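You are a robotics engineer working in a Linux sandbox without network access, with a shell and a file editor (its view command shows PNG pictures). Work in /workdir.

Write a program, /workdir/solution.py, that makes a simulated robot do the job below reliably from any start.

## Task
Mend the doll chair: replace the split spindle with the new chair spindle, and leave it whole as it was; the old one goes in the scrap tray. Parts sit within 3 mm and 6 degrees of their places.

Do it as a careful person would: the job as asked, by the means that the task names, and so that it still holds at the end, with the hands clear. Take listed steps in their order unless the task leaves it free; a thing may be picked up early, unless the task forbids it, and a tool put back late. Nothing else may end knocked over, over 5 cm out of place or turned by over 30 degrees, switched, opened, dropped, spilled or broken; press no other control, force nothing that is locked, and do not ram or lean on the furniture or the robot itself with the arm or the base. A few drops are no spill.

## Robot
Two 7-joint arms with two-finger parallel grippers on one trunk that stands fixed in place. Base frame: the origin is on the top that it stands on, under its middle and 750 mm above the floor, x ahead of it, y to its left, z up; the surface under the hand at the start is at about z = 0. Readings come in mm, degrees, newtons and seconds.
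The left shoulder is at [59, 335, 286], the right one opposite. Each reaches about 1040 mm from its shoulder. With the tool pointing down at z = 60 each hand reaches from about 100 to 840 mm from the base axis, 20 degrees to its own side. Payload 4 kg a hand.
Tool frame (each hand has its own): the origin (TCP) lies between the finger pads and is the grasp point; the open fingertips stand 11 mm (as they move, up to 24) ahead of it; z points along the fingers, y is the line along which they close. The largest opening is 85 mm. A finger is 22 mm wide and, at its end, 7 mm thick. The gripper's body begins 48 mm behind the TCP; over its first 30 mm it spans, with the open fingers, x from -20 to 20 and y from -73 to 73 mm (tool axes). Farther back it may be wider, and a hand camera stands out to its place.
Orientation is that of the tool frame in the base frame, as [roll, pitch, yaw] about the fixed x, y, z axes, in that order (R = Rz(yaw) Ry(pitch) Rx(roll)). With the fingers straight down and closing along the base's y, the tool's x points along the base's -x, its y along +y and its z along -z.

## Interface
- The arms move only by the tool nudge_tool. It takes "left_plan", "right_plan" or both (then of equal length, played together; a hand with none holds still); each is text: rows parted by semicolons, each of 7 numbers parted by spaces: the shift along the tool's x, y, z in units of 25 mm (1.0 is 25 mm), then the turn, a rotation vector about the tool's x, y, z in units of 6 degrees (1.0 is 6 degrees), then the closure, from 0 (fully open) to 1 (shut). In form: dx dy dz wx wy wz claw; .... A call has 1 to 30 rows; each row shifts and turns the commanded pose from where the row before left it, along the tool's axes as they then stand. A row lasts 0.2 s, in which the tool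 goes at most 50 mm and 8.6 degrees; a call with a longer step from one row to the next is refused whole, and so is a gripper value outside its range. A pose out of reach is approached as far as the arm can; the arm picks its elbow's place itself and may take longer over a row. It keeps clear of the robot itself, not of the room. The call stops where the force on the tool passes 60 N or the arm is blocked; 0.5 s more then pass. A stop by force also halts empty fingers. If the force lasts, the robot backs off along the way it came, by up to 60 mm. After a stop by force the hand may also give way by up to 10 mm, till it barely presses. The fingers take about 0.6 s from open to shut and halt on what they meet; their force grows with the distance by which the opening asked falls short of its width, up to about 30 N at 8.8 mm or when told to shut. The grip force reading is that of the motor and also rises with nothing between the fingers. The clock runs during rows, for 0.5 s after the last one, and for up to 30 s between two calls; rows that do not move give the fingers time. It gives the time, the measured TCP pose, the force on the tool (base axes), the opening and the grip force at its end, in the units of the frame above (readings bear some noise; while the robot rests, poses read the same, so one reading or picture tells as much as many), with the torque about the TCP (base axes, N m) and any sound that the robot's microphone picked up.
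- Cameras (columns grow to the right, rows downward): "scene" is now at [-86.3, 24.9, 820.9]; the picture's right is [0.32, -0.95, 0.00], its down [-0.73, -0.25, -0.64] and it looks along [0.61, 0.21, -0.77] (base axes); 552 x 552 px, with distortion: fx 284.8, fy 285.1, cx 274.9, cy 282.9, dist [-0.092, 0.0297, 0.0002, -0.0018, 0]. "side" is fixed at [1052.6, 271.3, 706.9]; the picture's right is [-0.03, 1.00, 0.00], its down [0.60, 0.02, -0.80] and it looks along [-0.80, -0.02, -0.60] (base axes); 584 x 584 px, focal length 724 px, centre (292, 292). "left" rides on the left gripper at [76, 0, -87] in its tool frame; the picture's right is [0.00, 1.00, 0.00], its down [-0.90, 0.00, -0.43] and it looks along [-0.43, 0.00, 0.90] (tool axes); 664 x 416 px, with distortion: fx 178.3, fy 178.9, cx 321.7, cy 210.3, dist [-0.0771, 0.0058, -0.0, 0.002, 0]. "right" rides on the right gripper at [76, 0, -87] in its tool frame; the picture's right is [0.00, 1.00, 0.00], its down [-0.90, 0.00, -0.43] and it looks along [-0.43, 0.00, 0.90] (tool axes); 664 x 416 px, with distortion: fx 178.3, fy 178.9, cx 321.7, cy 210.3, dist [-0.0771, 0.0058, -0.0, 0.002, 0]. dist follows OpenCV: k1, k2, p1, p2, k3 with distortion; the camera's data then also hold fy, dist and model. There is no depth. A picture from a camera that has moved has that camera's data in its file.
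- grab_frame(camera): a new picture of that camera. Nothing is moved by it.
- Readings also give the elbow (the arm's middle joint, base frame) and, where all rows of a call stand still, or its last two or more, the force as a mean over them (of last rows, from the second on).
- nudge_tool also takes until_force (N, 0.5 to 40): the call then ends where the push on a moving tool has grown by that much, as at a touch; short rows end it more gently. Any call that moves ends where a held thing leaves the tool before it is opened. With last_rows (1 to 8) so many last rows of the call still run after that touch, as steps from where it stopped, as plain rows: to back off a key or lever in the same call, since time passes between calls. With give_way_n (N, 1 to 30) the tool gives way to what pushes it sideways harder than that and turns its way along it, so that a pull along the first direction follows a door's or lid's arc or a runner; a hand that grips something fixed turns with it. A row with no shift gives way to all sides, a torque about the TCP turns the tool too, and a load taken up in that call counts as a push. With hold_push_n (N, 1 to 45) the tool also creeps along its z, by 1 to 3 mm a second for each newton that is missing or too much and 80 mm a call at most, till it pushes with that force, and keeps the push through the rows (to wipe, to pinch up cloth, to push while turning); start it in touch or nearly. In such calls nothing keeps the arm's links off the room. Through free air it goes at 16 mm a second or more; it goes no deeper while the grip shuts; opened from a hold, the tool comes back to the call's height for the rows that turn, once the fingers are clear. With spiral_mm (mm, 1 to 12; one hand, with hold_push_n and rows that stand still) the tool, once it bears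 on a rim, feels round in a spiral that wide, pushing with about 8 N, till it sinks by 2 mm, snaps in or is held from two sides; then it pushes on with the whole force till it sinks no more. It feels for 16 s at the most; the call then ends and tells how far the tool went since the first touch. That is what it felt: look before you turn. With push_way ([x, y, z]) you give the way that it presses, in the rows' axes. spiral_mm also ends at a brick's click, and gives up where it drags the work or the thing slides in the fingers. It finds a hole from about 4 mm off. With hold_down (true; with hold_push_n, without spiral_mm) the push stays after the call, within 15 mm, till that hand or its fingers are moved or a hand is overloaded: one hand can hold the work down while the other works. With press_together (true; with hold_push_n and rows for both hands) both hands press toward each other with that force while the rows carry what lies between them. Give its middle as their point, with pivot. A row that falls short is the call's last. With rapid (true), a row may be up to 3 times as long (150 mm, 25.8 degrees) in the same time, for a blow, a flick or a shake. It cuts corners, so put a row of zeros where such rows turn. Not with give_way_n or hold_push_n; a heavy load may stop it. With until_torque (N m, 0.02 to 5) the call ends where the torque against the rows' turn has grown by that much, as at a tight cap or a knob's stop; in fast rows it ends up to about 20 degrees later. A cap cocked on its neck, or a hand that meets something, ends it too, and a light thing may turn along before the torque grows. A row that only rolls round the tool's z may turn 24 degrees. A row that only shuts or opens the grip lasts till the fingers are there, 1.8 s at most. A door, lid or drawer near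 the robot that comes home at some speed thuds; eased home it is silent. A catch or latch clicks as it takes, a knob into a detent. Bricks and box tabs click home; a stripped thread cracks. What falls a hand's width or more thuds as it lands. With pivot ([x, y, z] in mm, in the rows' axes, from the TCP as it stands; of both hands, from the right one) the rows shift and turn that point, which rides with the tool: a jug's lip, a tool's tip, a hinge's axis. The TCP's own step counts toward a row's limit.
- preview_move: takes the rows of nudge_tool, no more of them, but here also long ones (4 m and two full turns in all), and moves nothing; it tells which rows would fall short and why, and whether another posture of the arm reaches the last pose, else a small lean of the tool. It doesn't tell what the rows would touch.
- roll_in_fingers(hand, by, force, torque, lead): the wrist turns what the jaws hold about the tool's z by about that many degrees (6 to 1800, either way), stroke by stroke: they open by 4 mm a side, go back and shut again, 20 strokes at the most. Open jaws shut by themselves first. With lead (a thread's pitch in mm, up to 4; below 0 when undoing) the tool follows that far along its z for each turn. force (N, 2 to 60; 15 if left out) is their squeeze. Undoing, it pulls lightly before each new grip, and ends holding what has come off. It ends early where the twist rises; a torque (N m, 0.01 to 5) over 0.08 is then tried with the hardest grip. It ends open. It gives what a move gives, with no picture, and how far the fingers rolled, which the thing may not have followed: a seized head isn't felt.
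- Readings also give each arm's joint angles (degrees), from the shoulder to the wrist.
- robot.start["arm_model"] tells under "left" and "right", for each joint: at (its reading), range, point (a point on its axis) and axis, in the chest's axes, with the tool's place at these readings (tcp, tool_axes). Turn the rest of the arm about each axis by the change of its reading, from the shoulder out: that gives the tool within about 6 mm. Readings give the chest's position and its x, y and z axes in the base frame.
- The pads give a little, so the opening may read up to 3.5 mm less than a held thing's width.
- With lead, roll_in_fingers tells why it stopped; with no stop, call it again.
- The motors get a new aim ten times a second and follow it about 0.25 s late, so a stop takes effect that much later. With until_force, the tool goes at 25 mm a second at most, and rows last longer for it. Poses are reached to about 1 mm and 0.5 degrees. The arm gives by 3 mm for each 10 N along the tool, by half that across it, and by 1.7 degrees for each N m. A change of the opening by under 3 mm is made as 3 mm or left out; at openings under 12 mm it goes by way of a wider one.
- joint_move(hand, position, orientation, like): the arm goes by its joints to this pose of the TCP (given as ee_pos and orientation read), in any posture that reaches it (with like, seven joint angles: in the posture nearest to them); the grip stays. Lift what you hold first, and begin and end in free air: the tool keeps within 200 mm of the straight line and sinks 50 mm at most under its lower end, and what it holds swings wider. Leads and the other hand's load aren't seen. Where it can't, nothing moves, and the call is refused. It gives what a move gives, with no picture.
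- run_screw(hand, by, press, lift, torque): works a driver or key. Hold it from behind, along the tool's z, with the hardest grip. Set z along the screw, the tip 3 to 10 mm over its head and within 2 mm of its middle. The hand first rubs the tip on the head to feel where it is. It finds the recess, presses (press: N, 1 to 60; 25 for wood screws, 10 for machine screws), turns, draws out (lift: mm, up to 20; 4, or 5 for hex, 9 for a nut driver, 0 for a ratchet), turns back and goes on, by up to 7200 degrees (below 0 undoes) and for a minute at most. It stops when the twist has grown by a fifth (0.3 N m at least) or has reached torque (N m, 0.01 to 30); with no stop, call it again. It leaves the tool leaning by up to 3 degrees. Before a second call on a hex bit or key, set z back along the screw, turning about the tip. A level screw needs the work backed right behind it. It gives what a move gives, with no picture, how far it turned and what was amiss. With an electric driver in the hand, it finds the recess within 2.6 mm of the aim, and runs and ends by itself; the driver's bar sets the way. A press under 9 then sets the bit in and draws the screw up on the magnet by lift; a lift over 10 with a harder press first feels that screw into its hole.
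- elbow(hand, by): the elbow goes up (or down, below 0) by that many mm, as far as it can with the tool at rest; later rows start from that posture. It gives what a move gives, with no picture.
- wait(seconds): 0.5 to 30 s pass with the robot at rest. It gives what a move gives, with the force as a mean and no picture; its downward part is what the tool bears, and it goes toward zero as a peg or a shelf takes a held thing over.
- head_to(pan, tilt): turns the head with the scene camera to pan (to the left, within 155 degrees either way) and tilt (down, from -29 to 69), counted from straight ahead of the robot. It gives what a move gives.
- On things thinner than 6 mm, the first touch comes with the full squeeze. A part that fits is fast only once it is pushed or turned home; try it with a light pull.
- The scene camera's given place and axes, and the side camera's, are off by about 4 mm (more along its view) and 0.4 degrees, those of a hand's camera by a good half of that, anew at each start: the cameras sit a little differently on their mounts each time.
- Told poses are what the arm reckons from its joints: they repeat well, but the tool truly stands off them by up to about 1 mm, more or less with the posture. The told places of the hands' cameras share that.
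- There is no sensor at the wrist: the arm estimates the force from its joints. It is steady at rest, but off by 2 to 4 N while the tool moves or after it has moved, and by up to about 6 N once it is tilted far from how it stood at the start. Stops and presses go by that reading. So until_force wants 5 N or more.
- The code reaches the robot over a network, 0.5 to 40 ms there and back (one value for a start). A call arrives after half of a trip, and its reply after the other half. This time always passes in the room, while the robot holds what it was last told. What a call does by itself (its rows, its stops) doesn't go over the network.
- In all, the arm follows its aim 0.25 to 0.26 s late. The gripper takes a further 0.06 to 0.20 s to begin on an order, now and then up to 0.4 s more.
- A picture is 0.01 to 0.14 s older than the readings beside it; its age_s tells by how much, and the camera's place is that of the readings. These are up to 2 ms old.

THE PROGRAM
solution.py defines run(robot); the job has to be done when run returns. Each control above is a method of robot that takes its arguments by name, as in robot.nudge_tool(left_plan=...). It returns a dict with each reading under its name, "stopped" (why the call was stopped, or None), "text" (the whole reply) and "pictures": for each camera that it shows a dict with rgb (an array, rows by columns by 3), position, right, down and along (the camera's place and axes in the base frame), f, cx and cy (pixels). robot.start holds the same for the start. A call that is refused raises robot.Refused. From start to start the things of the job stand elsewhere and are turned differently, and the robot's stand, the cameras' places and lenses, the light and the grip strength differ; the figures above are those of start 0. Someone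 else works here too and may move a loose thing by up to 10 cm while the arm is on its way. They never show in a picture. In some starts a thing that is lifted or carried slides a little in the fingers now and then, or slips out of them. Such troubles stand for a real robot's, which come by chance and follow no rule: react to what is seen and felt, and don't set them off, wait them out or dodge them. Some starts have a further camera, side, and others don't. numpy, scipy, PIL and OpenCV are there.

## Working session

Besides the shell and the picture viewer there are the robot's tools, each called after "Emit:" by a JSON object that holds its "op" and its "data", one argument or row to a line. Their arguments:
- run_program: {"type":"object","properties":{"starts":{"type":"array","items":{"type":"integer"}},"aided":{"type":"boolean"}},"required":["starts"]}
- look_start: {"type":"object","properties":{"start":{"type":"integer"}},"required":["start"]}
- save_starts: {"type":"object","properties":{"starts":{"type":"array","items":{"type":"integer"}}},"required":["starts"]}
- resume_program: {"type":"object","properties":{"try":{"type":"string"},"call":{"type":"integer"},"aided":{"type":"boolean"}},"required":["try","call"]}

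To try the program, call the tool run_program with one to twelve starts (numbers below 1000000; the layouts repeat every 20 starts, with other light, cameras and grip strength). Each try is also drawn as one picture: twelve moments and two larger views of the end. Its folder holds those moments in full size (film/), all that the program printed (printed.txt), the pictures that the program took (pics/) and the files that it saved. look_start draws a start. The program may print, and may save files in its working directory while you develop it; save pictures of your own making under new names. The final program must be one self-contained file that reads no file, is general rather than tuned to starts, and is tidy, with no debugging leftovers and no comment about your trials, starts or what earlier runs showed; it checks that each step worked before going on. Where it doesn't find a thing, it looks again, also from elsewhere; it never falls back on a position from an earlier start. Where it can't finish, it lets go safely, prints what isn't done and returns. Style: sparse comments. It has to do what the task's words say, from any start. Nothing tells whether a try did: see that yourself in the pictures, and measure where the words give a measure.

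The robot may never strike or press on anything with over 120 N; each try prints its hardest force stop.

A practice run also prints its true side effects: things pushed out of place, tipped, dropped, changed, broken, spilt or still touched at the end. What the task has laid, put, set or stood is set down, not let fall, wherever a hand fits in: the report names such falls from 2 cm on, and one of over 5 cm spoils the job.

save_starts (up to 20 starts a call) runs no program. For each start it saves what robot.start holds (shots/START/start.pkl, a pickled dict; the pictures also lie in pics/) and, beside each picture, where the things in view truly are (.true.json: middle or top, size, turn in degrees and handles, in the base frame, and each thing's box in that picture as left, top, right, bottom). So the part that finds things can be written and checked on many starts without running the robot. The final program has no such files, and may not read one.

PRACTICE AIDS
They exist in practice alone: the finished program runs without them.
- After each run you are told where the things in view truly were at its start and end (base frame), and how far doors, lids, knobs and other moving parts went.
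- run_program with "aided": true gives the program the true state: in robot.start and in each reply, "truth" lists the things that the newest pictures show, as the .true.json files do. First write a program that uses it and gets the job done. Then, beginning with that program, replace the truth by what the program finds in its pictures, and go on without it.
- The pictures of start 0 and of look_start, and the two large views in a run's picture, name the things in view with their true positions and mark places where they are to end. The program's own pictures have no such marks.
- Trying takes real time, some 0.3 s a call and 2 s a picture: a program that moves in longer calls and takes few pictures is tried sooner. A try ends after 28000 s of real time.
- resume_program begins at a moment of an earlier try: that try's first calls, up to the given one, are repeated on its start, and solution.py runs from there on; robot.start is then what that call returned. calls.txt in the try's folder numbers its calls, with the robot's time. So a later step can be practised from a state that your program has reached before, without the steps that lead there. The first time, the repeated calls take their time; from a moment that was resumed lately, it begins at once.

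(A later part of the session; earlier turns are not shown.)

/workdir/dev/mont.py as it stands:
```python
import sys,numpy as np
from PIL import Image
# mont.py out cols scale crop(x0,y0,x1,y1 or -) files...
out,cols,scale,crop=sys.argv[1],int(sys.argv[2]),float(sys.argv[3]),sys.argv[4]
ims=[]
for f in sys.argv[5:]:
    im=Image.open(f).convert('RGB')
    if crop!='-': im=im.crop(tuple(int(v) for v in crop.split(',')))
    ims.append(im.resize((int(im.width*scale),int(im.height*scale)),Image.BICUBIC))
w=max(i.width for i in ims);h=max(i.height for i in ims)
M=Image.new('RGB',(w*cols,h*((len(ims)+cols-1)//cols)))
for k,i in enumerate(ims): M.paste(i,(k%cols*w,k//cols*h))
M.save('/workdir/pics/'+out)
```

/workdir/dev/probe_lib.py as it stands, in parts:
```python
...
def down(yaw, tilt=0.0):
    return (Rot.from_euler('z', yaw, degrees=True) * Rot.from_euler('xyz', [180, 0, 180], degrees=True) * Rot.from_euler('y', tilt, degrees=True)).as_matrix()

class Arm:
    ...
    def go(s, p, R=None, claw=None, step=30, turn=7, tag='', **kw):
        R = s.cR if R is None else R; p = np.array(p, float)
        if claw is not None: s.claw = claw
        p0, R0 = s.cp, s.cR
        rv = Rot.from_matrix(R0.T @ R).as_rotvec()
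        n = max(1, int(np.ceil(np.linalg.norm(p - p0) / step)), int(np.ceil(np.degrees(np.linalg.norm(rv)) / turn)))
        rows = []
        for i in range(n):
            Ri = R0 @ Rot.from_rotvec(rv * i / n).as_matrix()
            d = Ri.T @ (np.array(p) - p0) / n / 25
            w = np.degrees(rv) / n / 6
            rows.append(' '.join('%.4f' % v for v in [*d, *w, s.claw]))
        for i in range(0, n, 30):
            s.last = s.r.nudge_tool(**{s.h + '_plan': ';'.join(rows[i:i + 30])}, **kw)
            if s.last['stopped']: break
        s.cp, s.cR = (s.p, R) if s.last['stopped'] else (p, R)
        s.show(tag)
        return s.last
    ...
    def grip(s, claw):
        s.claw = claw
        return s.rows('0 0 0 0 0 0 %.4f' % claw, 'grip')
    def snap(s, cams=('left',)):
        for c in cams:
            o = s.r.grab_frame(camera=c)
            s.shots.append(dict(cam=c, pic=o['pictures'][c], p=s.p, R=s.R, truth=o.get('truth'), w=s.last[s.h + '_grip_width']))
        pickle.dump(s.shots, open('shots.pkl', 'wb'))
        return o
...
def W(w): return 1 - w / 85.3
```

Emit:
{"op": "resume_program", "data": {
  "try": "010_start0",
  "call": 24,
  "aided": true
}}

```text
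start 0: the program ran to its end; ended at 110 s after 70 calls; force stops 0; side effects: chair seat is still touched; chair split is still touched; picture: runs/011_start0/film.png
truly, at the start (base frame, mm): doll chair middle [594.0, 217.0, 122.0], turned 54.0 degrees; chair spindle middle [536.0, 223.0, 154.0], turned 54.0 degrees; chair spindle middle [571.0, 433.0, 71.0], turned 63.0 degrees; chair spindle middle [572.0, 271.0, 154.0], turned 54.0 degrees; crest rail middle [554.0, 247.0, 218.0], turned 54.0 degrees; walnut finial middle [518.0, 199.0, 243.0], turned 54.0 degrees; walnut finial middle [590.0, 295.0, 243.0], turned 54.0 degrees; split spindle middle [554.0, 247.0, 154.0], turned 54.0 degrees; chair scrap top [459.0, 346.0, 5.0], turned 130.0 degrees; oil bottle middle [407.0, -25.0, 45.0], turned 45.0 degrees; scrap tray middle [459.0, 346.0, 15.0], turned 130.0 degrees; wax brush middle [353.0, -80.0, 20.0], turned 45.0 degrees; spindle holder middle [571.0, 433.0, 10.0], turned 63.0 degrees; oak gift tray middle [213.0, 53.0, 15.0], turned 45.0 degrees
truly, at the end (base frame, mm): doll chair middle [595.0, 219.0, 121.0], turned 53.0 degrees; chair spindle middle [537.0, 225.0, 154.0], turned 53.0 degrees; chair spindle middle [571.0, 433.0, 71.0], turned 63.0 degrees; chair spindle middle [573.0, 273.0, 154.0], turned 53.0 degrees; crest rail middle [302.0, 331.0, 13.0], turned 53.0 degrees; walnut finial middle [382.0, 501.0, 12.0], turned 53.0 degrees; walnut finial middle [331.0, 451.0, 12.0], turned 54.0 degrees; split spindle middle [556.0, 249.0, 323.0], turned 53.0 degrees; chair scrap top [459.0, 346.0, 5.0], turned 130.0 degrees; scrap tray middle [459.0, 346.0, 15.0], turned 130.0 degrees; spindle holder middle [571.0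, 433.0, 10.0], turned 63.0 degrees; oil bottle middle [407.0, -25.0, 45.0], turned 45.0 degrees; wax brush middle [353.0, -80.0, 20.0], turned 45.0 degrees; oak gift tray middle [213.0, 53.0, 15.0], turned 45.0 degrees
     T walnut finial [519.0, 200.0, 243.0] 54.0 0
     T walnut finial [331.0, 451.0, 12.0] 54.0 0
 [519.1, 199.6, 270.9] F [2.2, 0.9, -1.4] w 20.7  ['heard: pop']
     T walnut finial [382.0, 501.0, 12.0] 53.0 0
     T walnut finial [331.0, 451.0, 12.0] 54.0 0
 [554.5, 247.5, 238.4] F [0.9, 1.1, -1.5] w 20.1  
 [554.6, 247.4, 241.0] F [1.2, 0.2, -0.6] w 20.1  
 [554.4, 247.5, 242.0] F [0.2, 0.2, -0.7] w 20.1  
 [554.4, 247.7, 250.1] F [1.6, 1.2, -0.1] w 20.1  
 [554.6, 247.4, 259.8] F [0.7, 0.0, -1.8] w 20.1  
 [554.2, 247.0, 270.3] F [1.4, 2.2, -0.9] w 20.1  
 [555.2, 247.5, 280.9] F [2.1, 0.7, 0.3] w 20.1  
 [554.4, 247.2, 300.8] F [0.1, 1.5, -0.1] w 20.1  
     T doll chair [596.0, 219.0, 121.0] 53.0 0
     T crest rail [556.0, 248.0, 281.0] 53.0 0
     T crest rail [302.0, 331.0, 13.0] 53.0 0
rows grip [553.4, 246.9, 210.6] F [1.5, 0.6, 0.1] w 11.9  
 [553.7, 246.8, 212.5] F [1.3, -0.4, 0.0] w 11.9  
 [553.4, 246.7, 214.2] F [1.0, 1.1, -0.2] w 11.9  
 [553.7, 246.7, 216.5] F [1.4, 0.9, -0.5] w 11.9  
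 [554.1, 247.0, 224.9] F [0.9, 0.5, -0.4] w 11.9  
 [553.6, 247.0, 239.8] F [2.0, 0.4, -0.9] w 11.9  
     T doll chair [595.0, 219.0, 121.0] 53.0 0
     T chair spindle [537.0, 225.0, 154.0] 53.0 0
     T chair spindle [571.0, 433.0, 71.0] 63.0 0
     T chair spindle [573.0, 273.0, 154.0] 53.0 0
     T split spindle [555.0, 249.0, 183.0] 53.0 0
     T spindle holder [571.0, 433.0, 10.0] 63.0 0
 [553.8, 246.8, 300.0] F [0.5, 0.3, -0.9] w 11.9  
 [553.7, 246.6, 379.9] F [0.5, 1.2, 0.9] w 11.9
```

```bash
cd /workdir/runs/011_start0/pics; ls *.png | tr '\n' ' '; S=($(ls *side.png)); L=($(ls *left.png)); n=${#S[@]}; python3 /workdir/dev/mont.py b.png 4 2.2 190,250,400,530 ${S[n-6]} ${S[n-5]} ${S[n-3]} ${S[n-2]}; m=${#L[@]}; python3 /workdir/dev/mont.py a.png 4 1.9 202,96,442,316 ${L[@]:m-12:12}
```

```text
033_left.png 037_left.png 042_left.png 045_left.png 051_left.png 055_left.png 060_left.png 064_left.png 067_left.png 078_left.png 079_side.png 086_left.png 090_left.png 091_side.png 094_left.png 096_left.png 098_left.png 099_side.png 106_left.png 107_side.png 109_left.png 110_side.png 112_left.png 113_side.png 
```

View /workdir/pics/b.png

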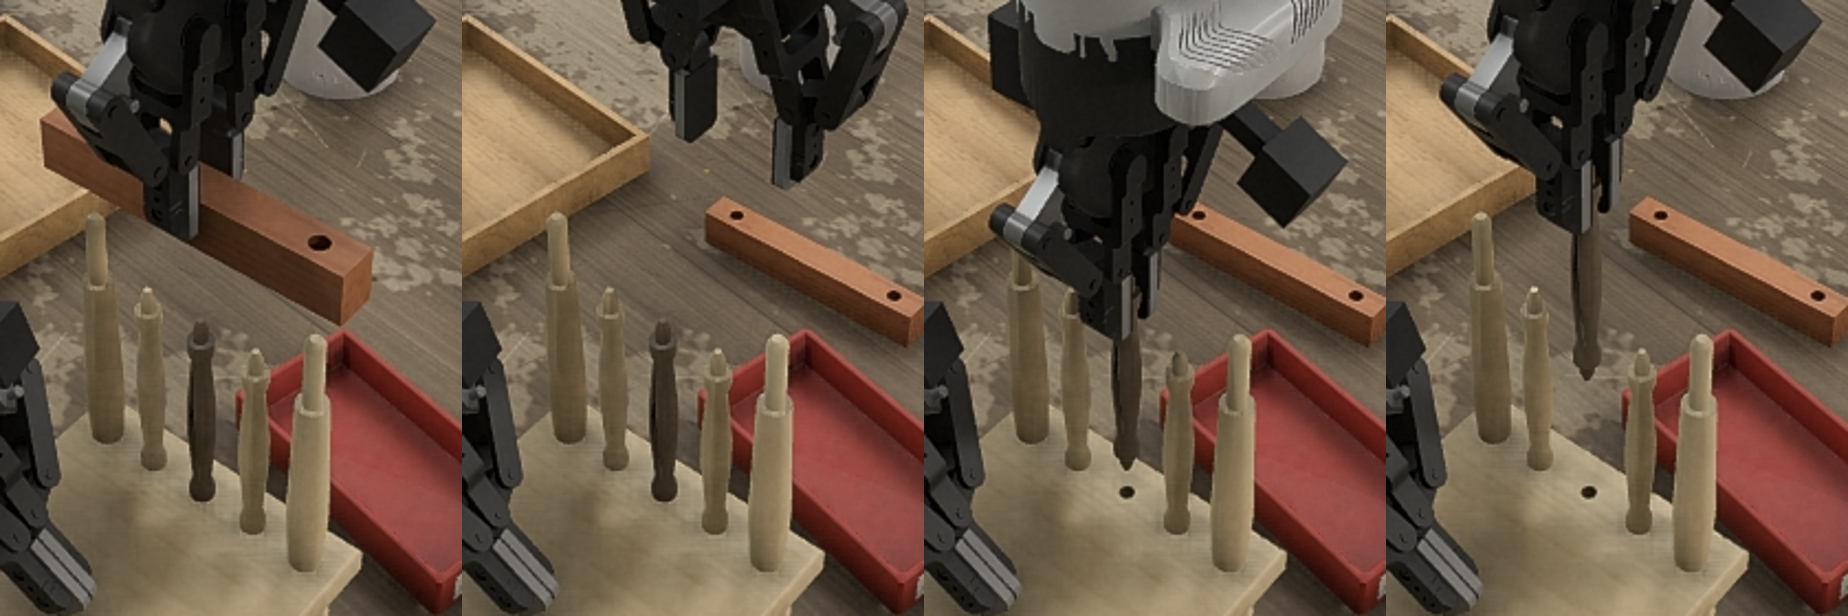

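View /workdir/pics/a.png

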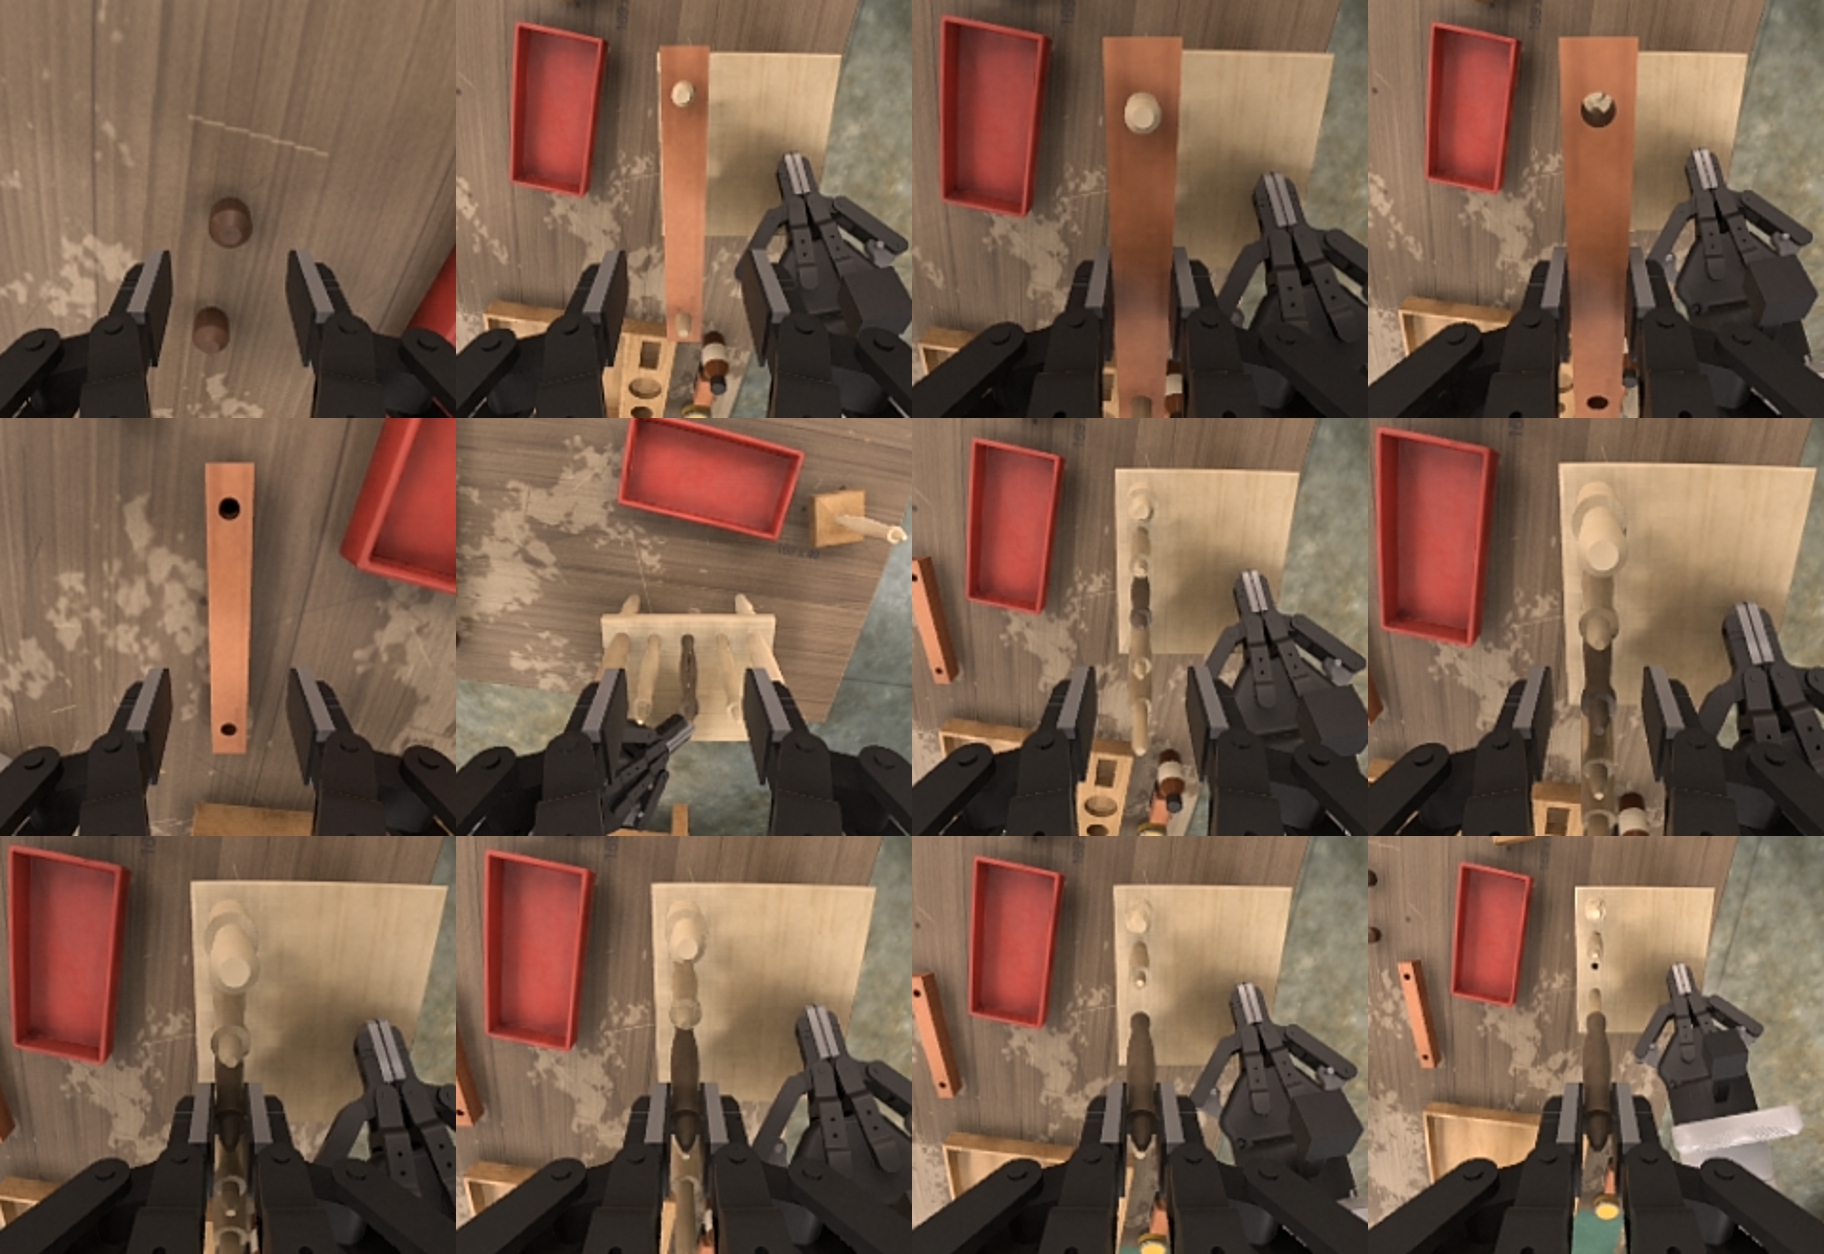

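```bash
cd /workdir/dev && tail -22 ../runs/011_start0/calls.txt | head -8; cat > p6.py <<'E'
def run(robot):
    a = Arm(robot); a.claw = 0; a.quiet = True
    b = Arm(robot, 'right'); b.claw = 1; b.quiet = True
    b.go(b.cp + [0, 0, 100]); b.go([420, -100, 350])
    c = np.array([555., 248.5, 0]); yaw = 53.2
    u = np.array([np.cos(np.radians(yaw)), np.sin(np.radians(yaw)), 0]); v = np.array([-u[1], u[0], 0]); Z = np.array([0, 0, 1.])
    def cam(pos, R):
        a.go(pos - R @ [76, 0, -87], R); a.snap(); print(np.round(a.p - a.cp, 1), a.last['left_joint angles'])
    a.go(c + 330 * Z, down(yaw - 180))
    cam(c + 340 * Z - 50 * v + 60 * u, down(yaw - 180))
    a.go(c + 330 * Z, down(yaw - 270))
    cam(c + 350 * Z - 100 * v, down(yaw - 270))
    a.go(c + 330 * Z + 60 * v, down(yaw - 270))
    R = down(yaw - 270, 70)
    a.go(c + 300 * Z + 80 * v, R)
    cam(c + 260 * Z + 150 * v, R)
    R = down(yaw - 270, 85)
    cam(c + 215 * Z + 130 * v, R)
    cam(c + 190 * Z + 140 * v, R)
    a.go(a.cp + 150 * Z)
    a.go([520, 400, 300], down(-150))
    h = np.array([571., 433, 0])
    a.go(h + 200 * Z, down(-150)); a.snap()
    a.go(h + 170 * Z, down(-150)); a.snap()
    a.go(h + 170 * Z, down(-90)); a.snap()
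    for z in (140, 125, 110, 95):
        a.grip(W(35)); a.go(h + z * Z, step=10); a.grip(1); print(z, a.last['left_grip_width']); a.snap()
    a.go(h + 130 * Z, step=10); a.snap(); a.go(h + 200 * Z); a.snap(('left', 'side'))
E
cat probe_lib.py p6.py > ../solution.py
```

```text
73 96.2 s grab_frame
74 96.3 s grab_frame
75 99.4 s nudge_tool
76 99.4 s grab_frame
77 101.5 s nudge_tool
78 101.5 s grab_frame
79 102.6 s nudge_tool
80 102.6 s grab_frame
```

```bash
cd /workdir/dev && sed -i "s/s.cp, s.cR = (s.p, R) if s.last\['stopped'\] else (p, R)/s.cp, s.cR = (s.p, s.R) if s.last['stopped'] or 'as far as' in s.last['text'] else (p, R)/" probe_lib.py && cat probe_lib.py p6.py > ../solution.py
```

```text
(no output)
```

Emit:
{"op": "resume_program", "data": {
  "try": "011_start0",
  "call": 74,
  "aided": true
}}

```text
start 0: the program ran to its end; ended at 145 s after 45 calls; force stops 0; side effects: chair spindle1 is still touched; picture: runs/012_start0/film.png
truly, at the start (base frame, mm): doll chair middle [594.0, 217.0, 122.0], turned 54.0 degrees; chair spindle middle [536.0, 223.0, 154.0], turned 54.0 degrees; chair spindle middle [571.0, 433.0, 71.0], turned 63.0 degrees; chair spindle middle [572.0, 271.0, 154.0], turned 54.0 degrees; crest rail middle [554.0, 247.0, 218.0], turned 54.0 degrees; walnut finial middle [518.0, 199.0, 243.0], turned 54.0 degrees; walnut finial middle [590.0, 295.0, 243.0], turned 54.0 degrees; split spindle middle [554.0, 247.0, 154.0], turned 54.0 degrees; chair scrap top [459.0, 346.0, 5.0], turned 130.0 degrees; oil bottle middle [407.0, -25.0, 45.0], turned 45.0 degrees; scrap tray middle [459.0, 346.0, 15.0], turned 130.0 degrees; wax brush middle [353.0, -80.0, 20.0], turned 45.0 degrees; spindle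 holder middle [571.0, 433.0, 10.0], turned 63.0 degrees; oak gift tray middle [213.0, 53.0, 15.0], turned 45.0 degrees
truly, at the end (base frame, mm): doll chair middle [595.0, 219.0, 122.0], turned 53.0 degrees; chair spindle middle [537.0, 225.0, 154.0], turned 53.0 degrees; chair spindle middle [572.0, 434.0, 175.0], turned 62.0 degrees; chair spindle middle [573.0, 273.0, 154.0], turned 53.0 degrees; crest rail middle [302.0, 331.0, 13.0], turned 53.0 degrees; walnut finial middle [382.0, 501.0, 12.0], turned 53.0 degrees; walnut finial middle [331.0, 451.0, 12.0], turned 54.0 degrees; split spindle middle [555.0, 249.0, 154.0], turned 53.0 degrees; chair scrap top [459.0, 346.0, 5.0], turned 130.0 degrees; spindle holder middle [571.0, 433.0, 10.0], turned 63.0 degrees; scrap tray middle [459.0, 346.0, 15.0], turned 130.0 degrees; oil bottle middle [407.0, -25.0, 45.0], turned 45.0 degrees; wax brush middle [353.0, -80.0, 20.0], turned 45.0 degrees; beeswax tin middle [293.0, -140.0, 15.0], turned 45.0 degrees; oak gift tray middle [213.0, 53.0, 15.0], turned 45.0 degrees
[0.7 0.7 0.6] [-0.3, 36.2, -25.4, 69.0, 15.0, 77.7, -77.2]
[ 0.2 -0.1  0.3] [-13.4, 38.4, -46.5, 71.4, 27.3, 81.0, 5.8]
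[0.5 0.3 0.9] [-82.4, 79.3, -69.1, 144.0, 9.1, -23.3, 82.9]
[ 1.  -0.5 -0. ] [-81.9, 106.5, -65.1, 136.9, 27.0, -22.7, 90.8]
[ 1.2 -0.7  0.3] [-85.6, 110.2, -62.1, 135.2, 30.7, -19.0, 92.0]
140 12.2
125 11.9
110 11.9
95 13.6
```

```bash
cd /workdir/runs/012_start0/pics; L=($(ls *left.png)); echo ${L[@]}; python3 /workdir/dev/mont.py a.png 4 1.5 172,16,472,326 ${L[@]:0:8} ${L[@]:9:1} ${L[@]:11:3}
```

```text
100_left.png 104_left.png 109_left.png 111_left.png 113_left.png 118_left.png 120_left.png 122_left.png 127_left.png 131_left.png 136_left.png 140_left.png 142_left.png 144_left.png
```

View /workdir/pics/a.png

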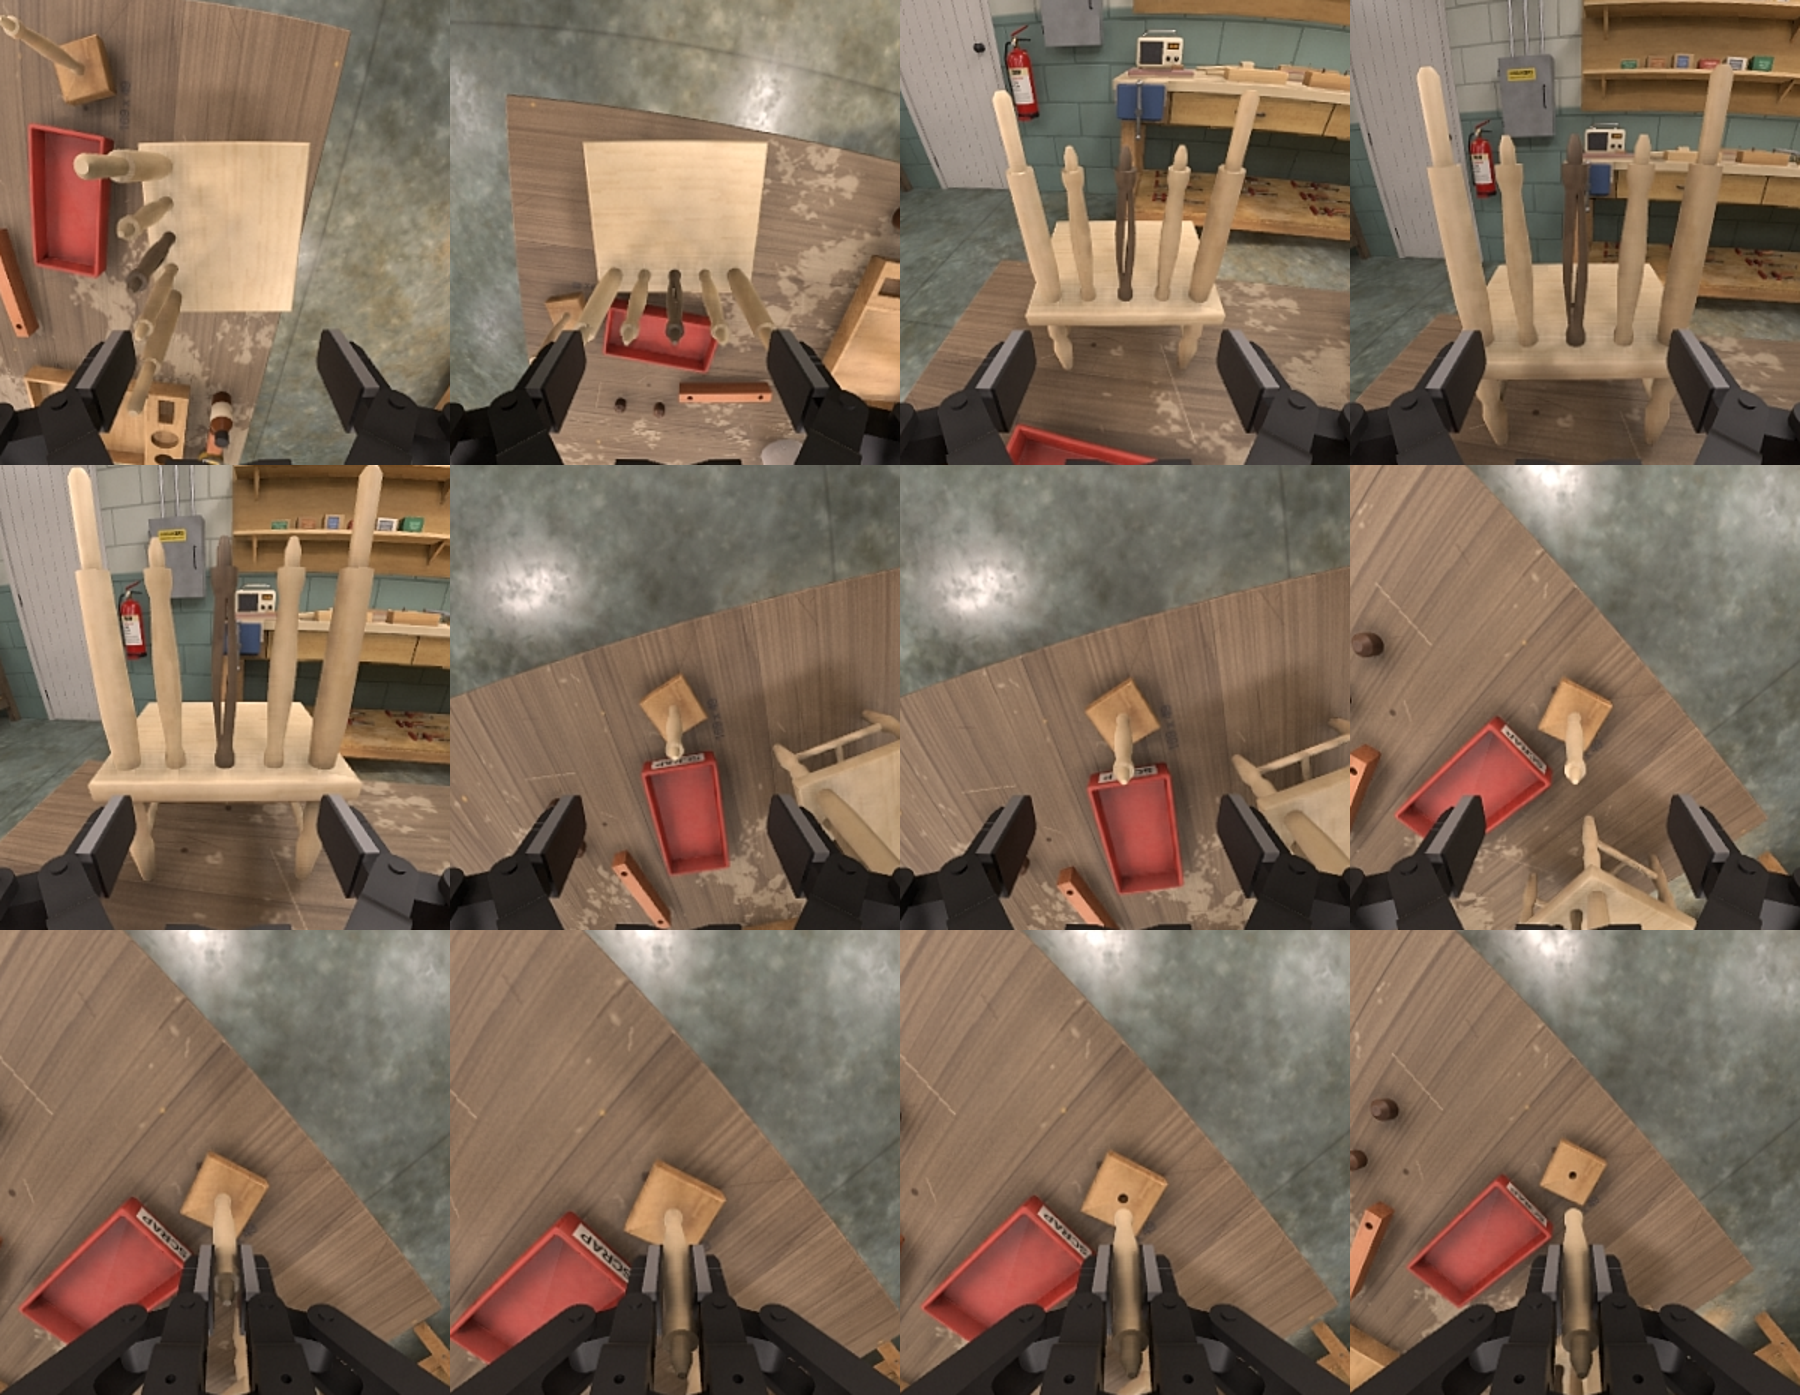

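```bash
cd /workdir/dev && cat > rect.py <<'E'
import pickle,numpy as np,cv2
from PIL import Image
S=pickle.load(open('../runs/012_start0/shots.pkl','rb'))
def proj(p,X):
    d=X-p['position']; z=d@p['along']; x=d@p['right']/z; y=d@p['down']/z
    k1,k2,p1,p2,k3=p['dist']; r=x*x+y*y; g=1+r*(k1+r*(k2+r*k3))
    return np.stack([p['cx']+p['f']*(x*g+2*p1*x*y+p2*(r+2*x*x)),p['cy']+p['fy']*(y*g+p1*(r+2*y*y)+2*p2*x*y)],-1)
c=np.array([555.,248.7,0]); yaw=53.2
u=np.array([np.cos(np.radians(yaw)),np.sin(np.radians(yaw)),0]); Z=np.array([0,0,1.])
p=S[4]['pic']; k=6
U,H=np.meshgrid(np.arange(-90,90,1/k),np.arange(255,85,-1/k))
q=proj(p,c+U[...,None]*u+H[...,None]*Z).astype(np.float32)
im=cv2.remap(p['rgb'],q[...,0],q[...,1],cv2.INTER_CUBIC)
for z in range(90,256,10):
    y=int((255-z)*k); im[y,::4]=(0,255,255); cv2.putText(im,str(z),(0,y),0,.5,(255,255,0))
for x in range(-90,90,10): im[::4,int((x+90)*k)]=(0,255,255)
Image.fromarray(im).save('../pics/a.png')
E
python3 rect.py
```

```text
(no output)
```

View /workdir/pics/a.png

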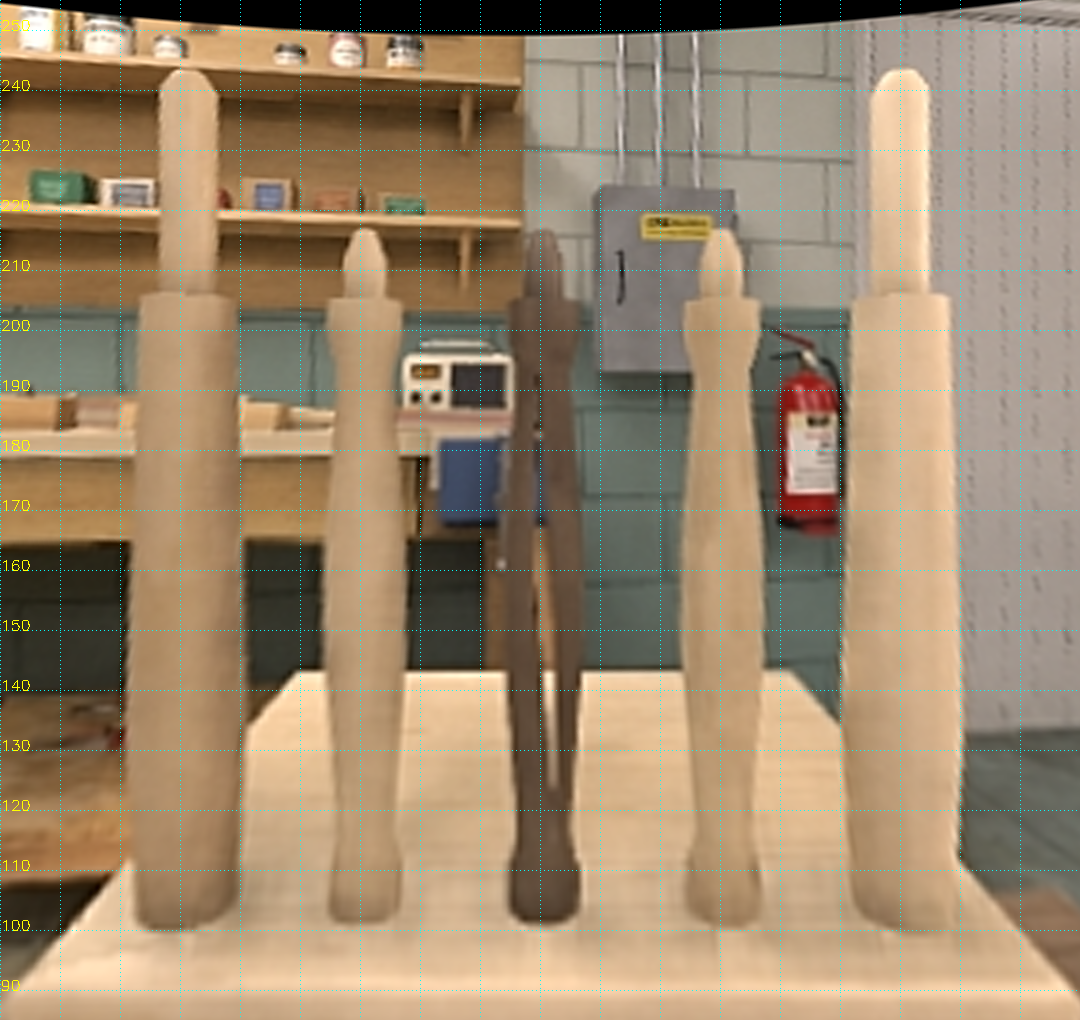

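```bash
cd /workdir/dev
cat > 10_geometry.py <<'E'
"""Mend the doll chair: swap its split spindle for the new one and put it together again.

The left hand does the work and measures with its camera; the right hand holds the chair
down while the snap-fit finials are pulled off. Lengths are in mm, angles in degrees.
"""
import itertools

import cv2
import numpy as np
from scipy.optimize import least_squares
from scipy.spatial.transform import Rotation

UP = np.array([0.0, 0.0, 1.0])


def spin(axis, degrees):
    return Rotation.from_euler(axis, degrees, degrees=True).as_matrix()


def wrap(angle, period=360.0):
    return (angle + period / 2) % period - period / 2


def bearing(vector):
    return float(np.degrees(np.arctan2(vector[1], vector[0])))


def flat(angle):
    return np.array([np.cos(np.radians(angle)), np.sin(np.radians(angle)), 0.0])


def norm(vectors):
    return np.linalg.norm(vectors, axis=-1)


class Pose:
    """A rigid frame. pose @ other chains frames, pose(points) maps points out of it."""

    def __init__(self, p=(0, 0, 0), R=None):
        self.p = np.array(p, float)
        self.R = np.eye(3) if R is None else np.array(R, float)

    def __matmul__(self, other):
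        return Pose(self(other.p), self.R @ other.R)

    def __call__(self, points):
        return np.asarray(points, float) @ self.R.T + self.p

    def inv(self):
        return Pose(-self.p @ self.R, self.R.T)

    def moved(self, shift):
        return Pose(self.p + shift, self.R)

    def stepped(self, six):
        """Shifted and turned in its own axes."""
        return self @ Pose(six[:3], Rotation.from_rotvec(six[3:], degrees=True).as_matrix())

    def gap(self, other):
        """Distance and angle to another frame."""
        turn = Rotation.from_matrix(self.R.T @ other.R).magnitude()
        return float(norm(self.p - other.p)), float(np.degrees(turn))

    @property
    def yaw(self):
        return bearing(self.R[:, 0])

    @property
    def lean(self):
        return float(np.degrees(np.arccos(min(1.0, abs(self.R[2, 2])))))


def upright(x, y, z=0.0, yaw=0.0):
    return Pose([x, y, z], spin("z", yaw))


class Shape:
    """A solid of stacked rings: round ones (z, radius) or square ones (z, half x, half y)."""

    def __init__(self, colour, rings):
        self.colour = colour
        self.rings = rings = np.array(rings, float)
        self.round = rings.shape[1] == 2
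        if self.round:
            outline = np.array([flat(a)[:2] for a in range(0, 360, 15)])
        else:
            outline = np.array([[1, 1], [-1, 1], [-1, -1], [1, -1]])
        self.half = np.r_[np.broadcast_to(rings[:, 1:].max(0), 2), np.abs(rings[:, 0]).max()]
        grid = np.array([np.c_[outline * ring[1:], np.full(len(outline), ring[0])] for ring in rings])
        ahead = np.roll(grid, -1, 1)
        sides = np.cross(ahead[:-1] - grid[:-1], grid[1:] - grid[:-1])
        cap = np.broadcast_to(UP, (1, len(outline), 3))
        faces = np.concatenate([-cap, sides, cap])

        def joined(around, along):
            return np.concatenate([around.reshape(-1, 3), along.reshape(-1, 3)])

        self.starts, self.ends = joined(grid, grid[:-1]), joined(ahead, grid[1:])
        self.faces = joined(faces[:-1], sides), joined(faces[1:], np.roll(sides, 1, 1))

    def inside(self, points, grow=0.0):
        z, (x, y) = points[..., 2], np.abs(np.moveaxis(points[..., :2], -1, 0))
        heights = self.rings[:, 0]
        wide = np.interp(z, heights, self.rings[:, 1]) + grow
        if self.round:
            within = np.hypot(x, y) < wide
        else:
            within = (x < wide) & (y < np.interp(z, heights, self.rings[:, 2]) + grow)
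        return within & (z > heights[0] - grow) & (z < heights[-1] + grow)

    def outline(self, eye, spacing):
        """Points on the silhouette seen from eye, their tangents and outward directions."""
        ray = eye - self.starts
        first, second = (np.sum(normal * ray, 1) > 0 for normal in self.faces)
        edges = np.flatnonzero(first != second)
        spans = (self.ends - self.starts)[edges]
        seen = np.cumsum(norm(np.cross(spans, ray[edges])) / norm(ray[edges]) ** 2)
        marks = np.arange(spacing / 2, seen[-1], spacing)
        where = np.interp(marks, np.r_[0, seen], np.arange(len(seen) + 1))
        index = where.astype(int)
        outward = sum(f[edges] / norm(f[edges])[:, None] for f in self.faces)
        points = self.starts[edges][index] + (where - index)[:, None] * spans[index]
        return points, (spans / norm(spans)[:, None])[index], outward[index]


def mirrored(rings):
    return [(-z, *size) for z, *size in reversed(rings)] + list(rings)


SPINDLE_RINGS = mirrored([(8, 7), (39, 4.7), (45, 6), (51, 6), (51.1, 3.6), (56, 3.6), (63, 1.7)])
SPINDLE = Shape("maple", SPINDLE_RINGS)
SPLIT = Shape("split", SPINDLE_RINGS)
FINIAL = Shape("walnut", [(-11.5, 10.4), (5, 10.4), (11.5, 5)])
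RAIL = Shape("cherry", mirrored([(13, 78, 10)]))
SEAT = Shape("maple", mirrored([(5.5, 78, 70), (7.5, 76, 68)]))
POST = Shape("maple", [(-70, 8), (-38, 9.5), (32, 8), (32.1, 4.5), (66, 4.5), (70, 2.5)])
TRAY = Shape("red", mirrored([(13.5, 42.5, 82.5), (15, 41, 81)]))
HOLDER = Shape("oak", mirrored([(8.5, 26, 26), (10, 24.5, 24.5)]))
E
cat > overlay.py <<'E'
import pickle,numpy as np,cv2,json,glob
from PIL import Image
def truth_of(i):
    T={}
    for f in glob.glob(f'/workdir/shots/{i}/pics/*.true.json'):
        for t in json.load(open(f))['things']: T[(t['name'],tuple(t.get('centre',t.get('top'))))]=t
    return list(T.values())
def draw(view,bodies,k=4,box=None,mount=None):
    im=cv2.resize(view.rgb.astype(np.uint8),None,fx=k,fy=k,interpolation=cv2.INTER_CUBIC); allp=[]
    for b in range(len(bodies)):
        P,px,n=view.outline(bodies,b)
        allp.append(px)
        for q in px: cv2.circle(im,tuple(np.round((q+.5)*k-.5).astype(int)),1,(0,255,255),-1)
    if box is None:
        a=np.vstack(allp); box=[*(a.min(0)-12),*(a.max(0)+12)]
    x0,y0,x1,y1=[max(0,int(v*k)) for v in box]
    return im[y0:y1,x0:x1]
def sheet(ims,name,cols=3,maxw=1900):
    w=max(i.shape[1] for i in ims);h=max(i.shape[0] for i in ims)
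    M=np.zeros((h*((len(ims)+cols-1)//cols),w*cols,3),np.uint8)
    for k,i in enumerate(ims): M[k//cols*h:k//cols*h+i.shape[0],k%cols*w:k%cols*w+i.shape[1]]=i
    if M.shape[1]>maxw: M=cv2.resize(M,None,fx=maxw/M.shape[1],fy=maxw/M.shape[1],interpolation=cv2.INTER_AREA)
    Image.fromarray(M).save('/workdir/pics/'+name)
E
cat > 20_vision.py <<'E'


CAMERA_SPOT = np.array([76.0, 0.0, -87.0])


def fingertip(opening):
    """How far the fingertips stand ahead of the TCP."""
    return float(np.interp(opening, [0, 21, 43, 65, 85], [24.4, 24.0, 22.0, 17.5, 11.0]))


def in_gripper(points, opening):
    """Which points, in tool axes, lie in the fingers, their links or the gripper's body."""
    x, y, z = np.abs(points[..., 0]), np.abs(points[..., 1]), points[..., 2]
    tip, gap = fingertip(opening), opening / 2
    pads = (z < tip + 2) & (x < 13) & (y > gap - 0.5) & (y < gap + 10 + 0.4 * (tip - z))
    links = (z < tip - 30) & (x < 21) & (y < 78) & (y > np.interp(z, [-48, tip - 30], [5, gap]))
    body = ((z < -46) & (x < 22) & (y < 75)) | ((z < -70) & (np.hypot(x, y) < 42))
    return (z > -150) & (pads | links | body)


class View:
    """One picture with its camera, and what of the robot stands in its way."""

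    def __init__(self, picture, grip=None, balls=()):
        self.rgb = picture["rgb"].astype(np.float32)
        axes = np.column_stack([picture["right"], picture["down"], picture["along"]])
        self.told = self.camera = Pose(picture["position"], Rotation.from_matrix(axes).as_matrix())
        self.focal = np.array([picture["f"], picture.get("fy", picture["f"])])
        self.centre = np.array([picture["cx"], picture["cy"]]) - 0.5
        self.dist = picture.get("dist", np.zeros(5))
        self.grip, self.balls = grip, np.reshape(balls, (-1, 4))
        self.tone = np.log(self.rgb + 12)

    def project(self, points, camera=None):
        local = (camera or self.camera).inv()(points)
        x, y = np.moveaxis(local[..., :2] / np.maximum(local[..., 2:], 1.0), -1, 0)
        k1, k2, p1, p2, k3 = self.dist
        r = np.minimum(x * x + y * y, 8.0)
        scale = 1 + r * (k1 + r * (k2 + r * k3))
        bent = [x * scale + 2 * p1 * x * y + p2 * (r + 2 * x * x),
                y * scale + 2 * p2 * x * y + p1 * (r + 2 * y * y)]
        return np.stack(bent, -1) * self.focal + self.centre

    @staticmethod
    def sample(image, pixels):
        grid = pixels.astype(np.float32).reshape(-1, pixels.shape[-2], 2)
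        found = cv2.remap(image, grid, None, cv2.INTER_LINEAR, borderMode=cv2.BORDER_REPLICATE)
        return found.reshape(pixels.shape[:-1] + image.shape[2:])

    def sees(self, points, bodies=()):
        """Which points are in the picture, with neither the robot nor one of bodies before them."""
        pixels = self.project(points)
        seen = np.all((pixels > 3) & (pixels < np.array(self.rgb.shape[1::-1]) - 4), -1)
        rays = points - self.camera.p
        depth = norm(rays)
        rays = rays / depth[:, None]
        seen &= rays @ self.camera.R[:, 2] > 0.4
        for *centre, radius in self.balls:
            reach = centre - self.camera.p
            nearest = np.clip(rays @ reach, 0, depth)
            seen &= norm(nearest[:, None] * rays - reach) > radius
        if self.grip:
            tool, opening = self.grip
            some = np.flatnonzero(seen & (pixels[:, 1] > self.centre[1]))
            steps = np.minimum(np.arange(30.0, 175.0, 5.0), depth[some, None])
            path = tool.inv()(self.camera.p + steps[..., None] * rays[some, None])
            seen[some] = ~in_gripper(path, opening).any(1)
        for shape, pose in bodies:
            reach = pose.p - self.camera.p
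            some = np.flatnonzero(seen & (norm(np.cross(rays, reach)) < norm(shape.half) + 1))
            steps = (rays[some] @ reach)[:, None] + np.linspace(-1, 1, 64) * norm(shape.half)
            steps = np.minimum(steps, depth[some, None] - 1)
            path = pose.inv()(self.camera.p + steps[..., None] * rays[some, None])
            seen[some] = ~shape.inside(path, -0.25).any(1)
        return seen

    def outline(self, bodies, index):
        """A body's visible silhouette: its points in its own frame, their pixels and normals."""
        shape, pose = bodies[index]
        local, tangents, outward = shape.outline(pose.inv()(self.camera.p), 1.5 / self.focal[0])
        points = pose(local)
        pixels = self.project(points)
        along = self.project(pose(local + 0.1 * tangents)) - pixels
        normals = along[:, ::-1] * [1, -1] / (norm(along)[:, None] + 1e-9)
        away = self.project(pose(local + 0.1 * outward)) - pixels
        normals *= np.sign(np.sum(normals * away, 1))[:, None]
        seen = self.sees(points, bodies)
        return local[seen], pixels[seen], normals[seen]
E
cat > t1.py <<'E'
exec(open('10_geometry.py').read()); exec(open('20_vision.py').read()); exec(open('overlay.py').read())
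S=pickle.load(open('../runs/012_start0/shots.pkl','rb')); S2=pickle.load(open('../runs/011_start0/shots.pkl','rb'))
def V(s): return View(s['pic'],(Pose(s['p'],s['R']),s['w']))
C=upright(555,248.7,0,53.2)
B=[(SEAT,C@upright(0,-50,95.5))]+[(POST,C@upright(u,0,173)) for u in(-60,60)]+[(SPINDLE,C@upright(u,0,154)) for u in(-30,0,30)]
B2=B+[(TRAY,upright(459,346,15,130)),(HOLDER,upright(571,433,10,63)),(SPINDLE,upright(571,433,71))]
ims=[draw(V(S[0]),B2,4,(170,10,440,300)),draw(V(S[4]),B,4,(190,10,460,300))]
for s in (S[0],S2[1],S[12]):
    v=V(s); yy,xx=np.mgrid[0:416,0:664]
    g=np.stack(np.meshgrid(np.linspace(-2.4,2.4,400),np.linspace(-.2,1.5,150)),-1).reshape(-1,2); P=v.camera(np.c_[g,np.ones(len(g))]*400)
    px=v.project(P); ok=v.sees(P); im=(255*(v.rgb/255)**.6).astype(np.uint8)
    for q in px[~ok].astype(int):
        if 0<=q[0]<664 and 0<=q[1]<416: im[q[1],q[0]]=(0,255,0)
    ims.append(im[200:])
sheet(ims[:2],'a.png',2,1700); sheet(ims[2:],'b.png',3)
E
python3 t1.py
```

```text
(no output)
```

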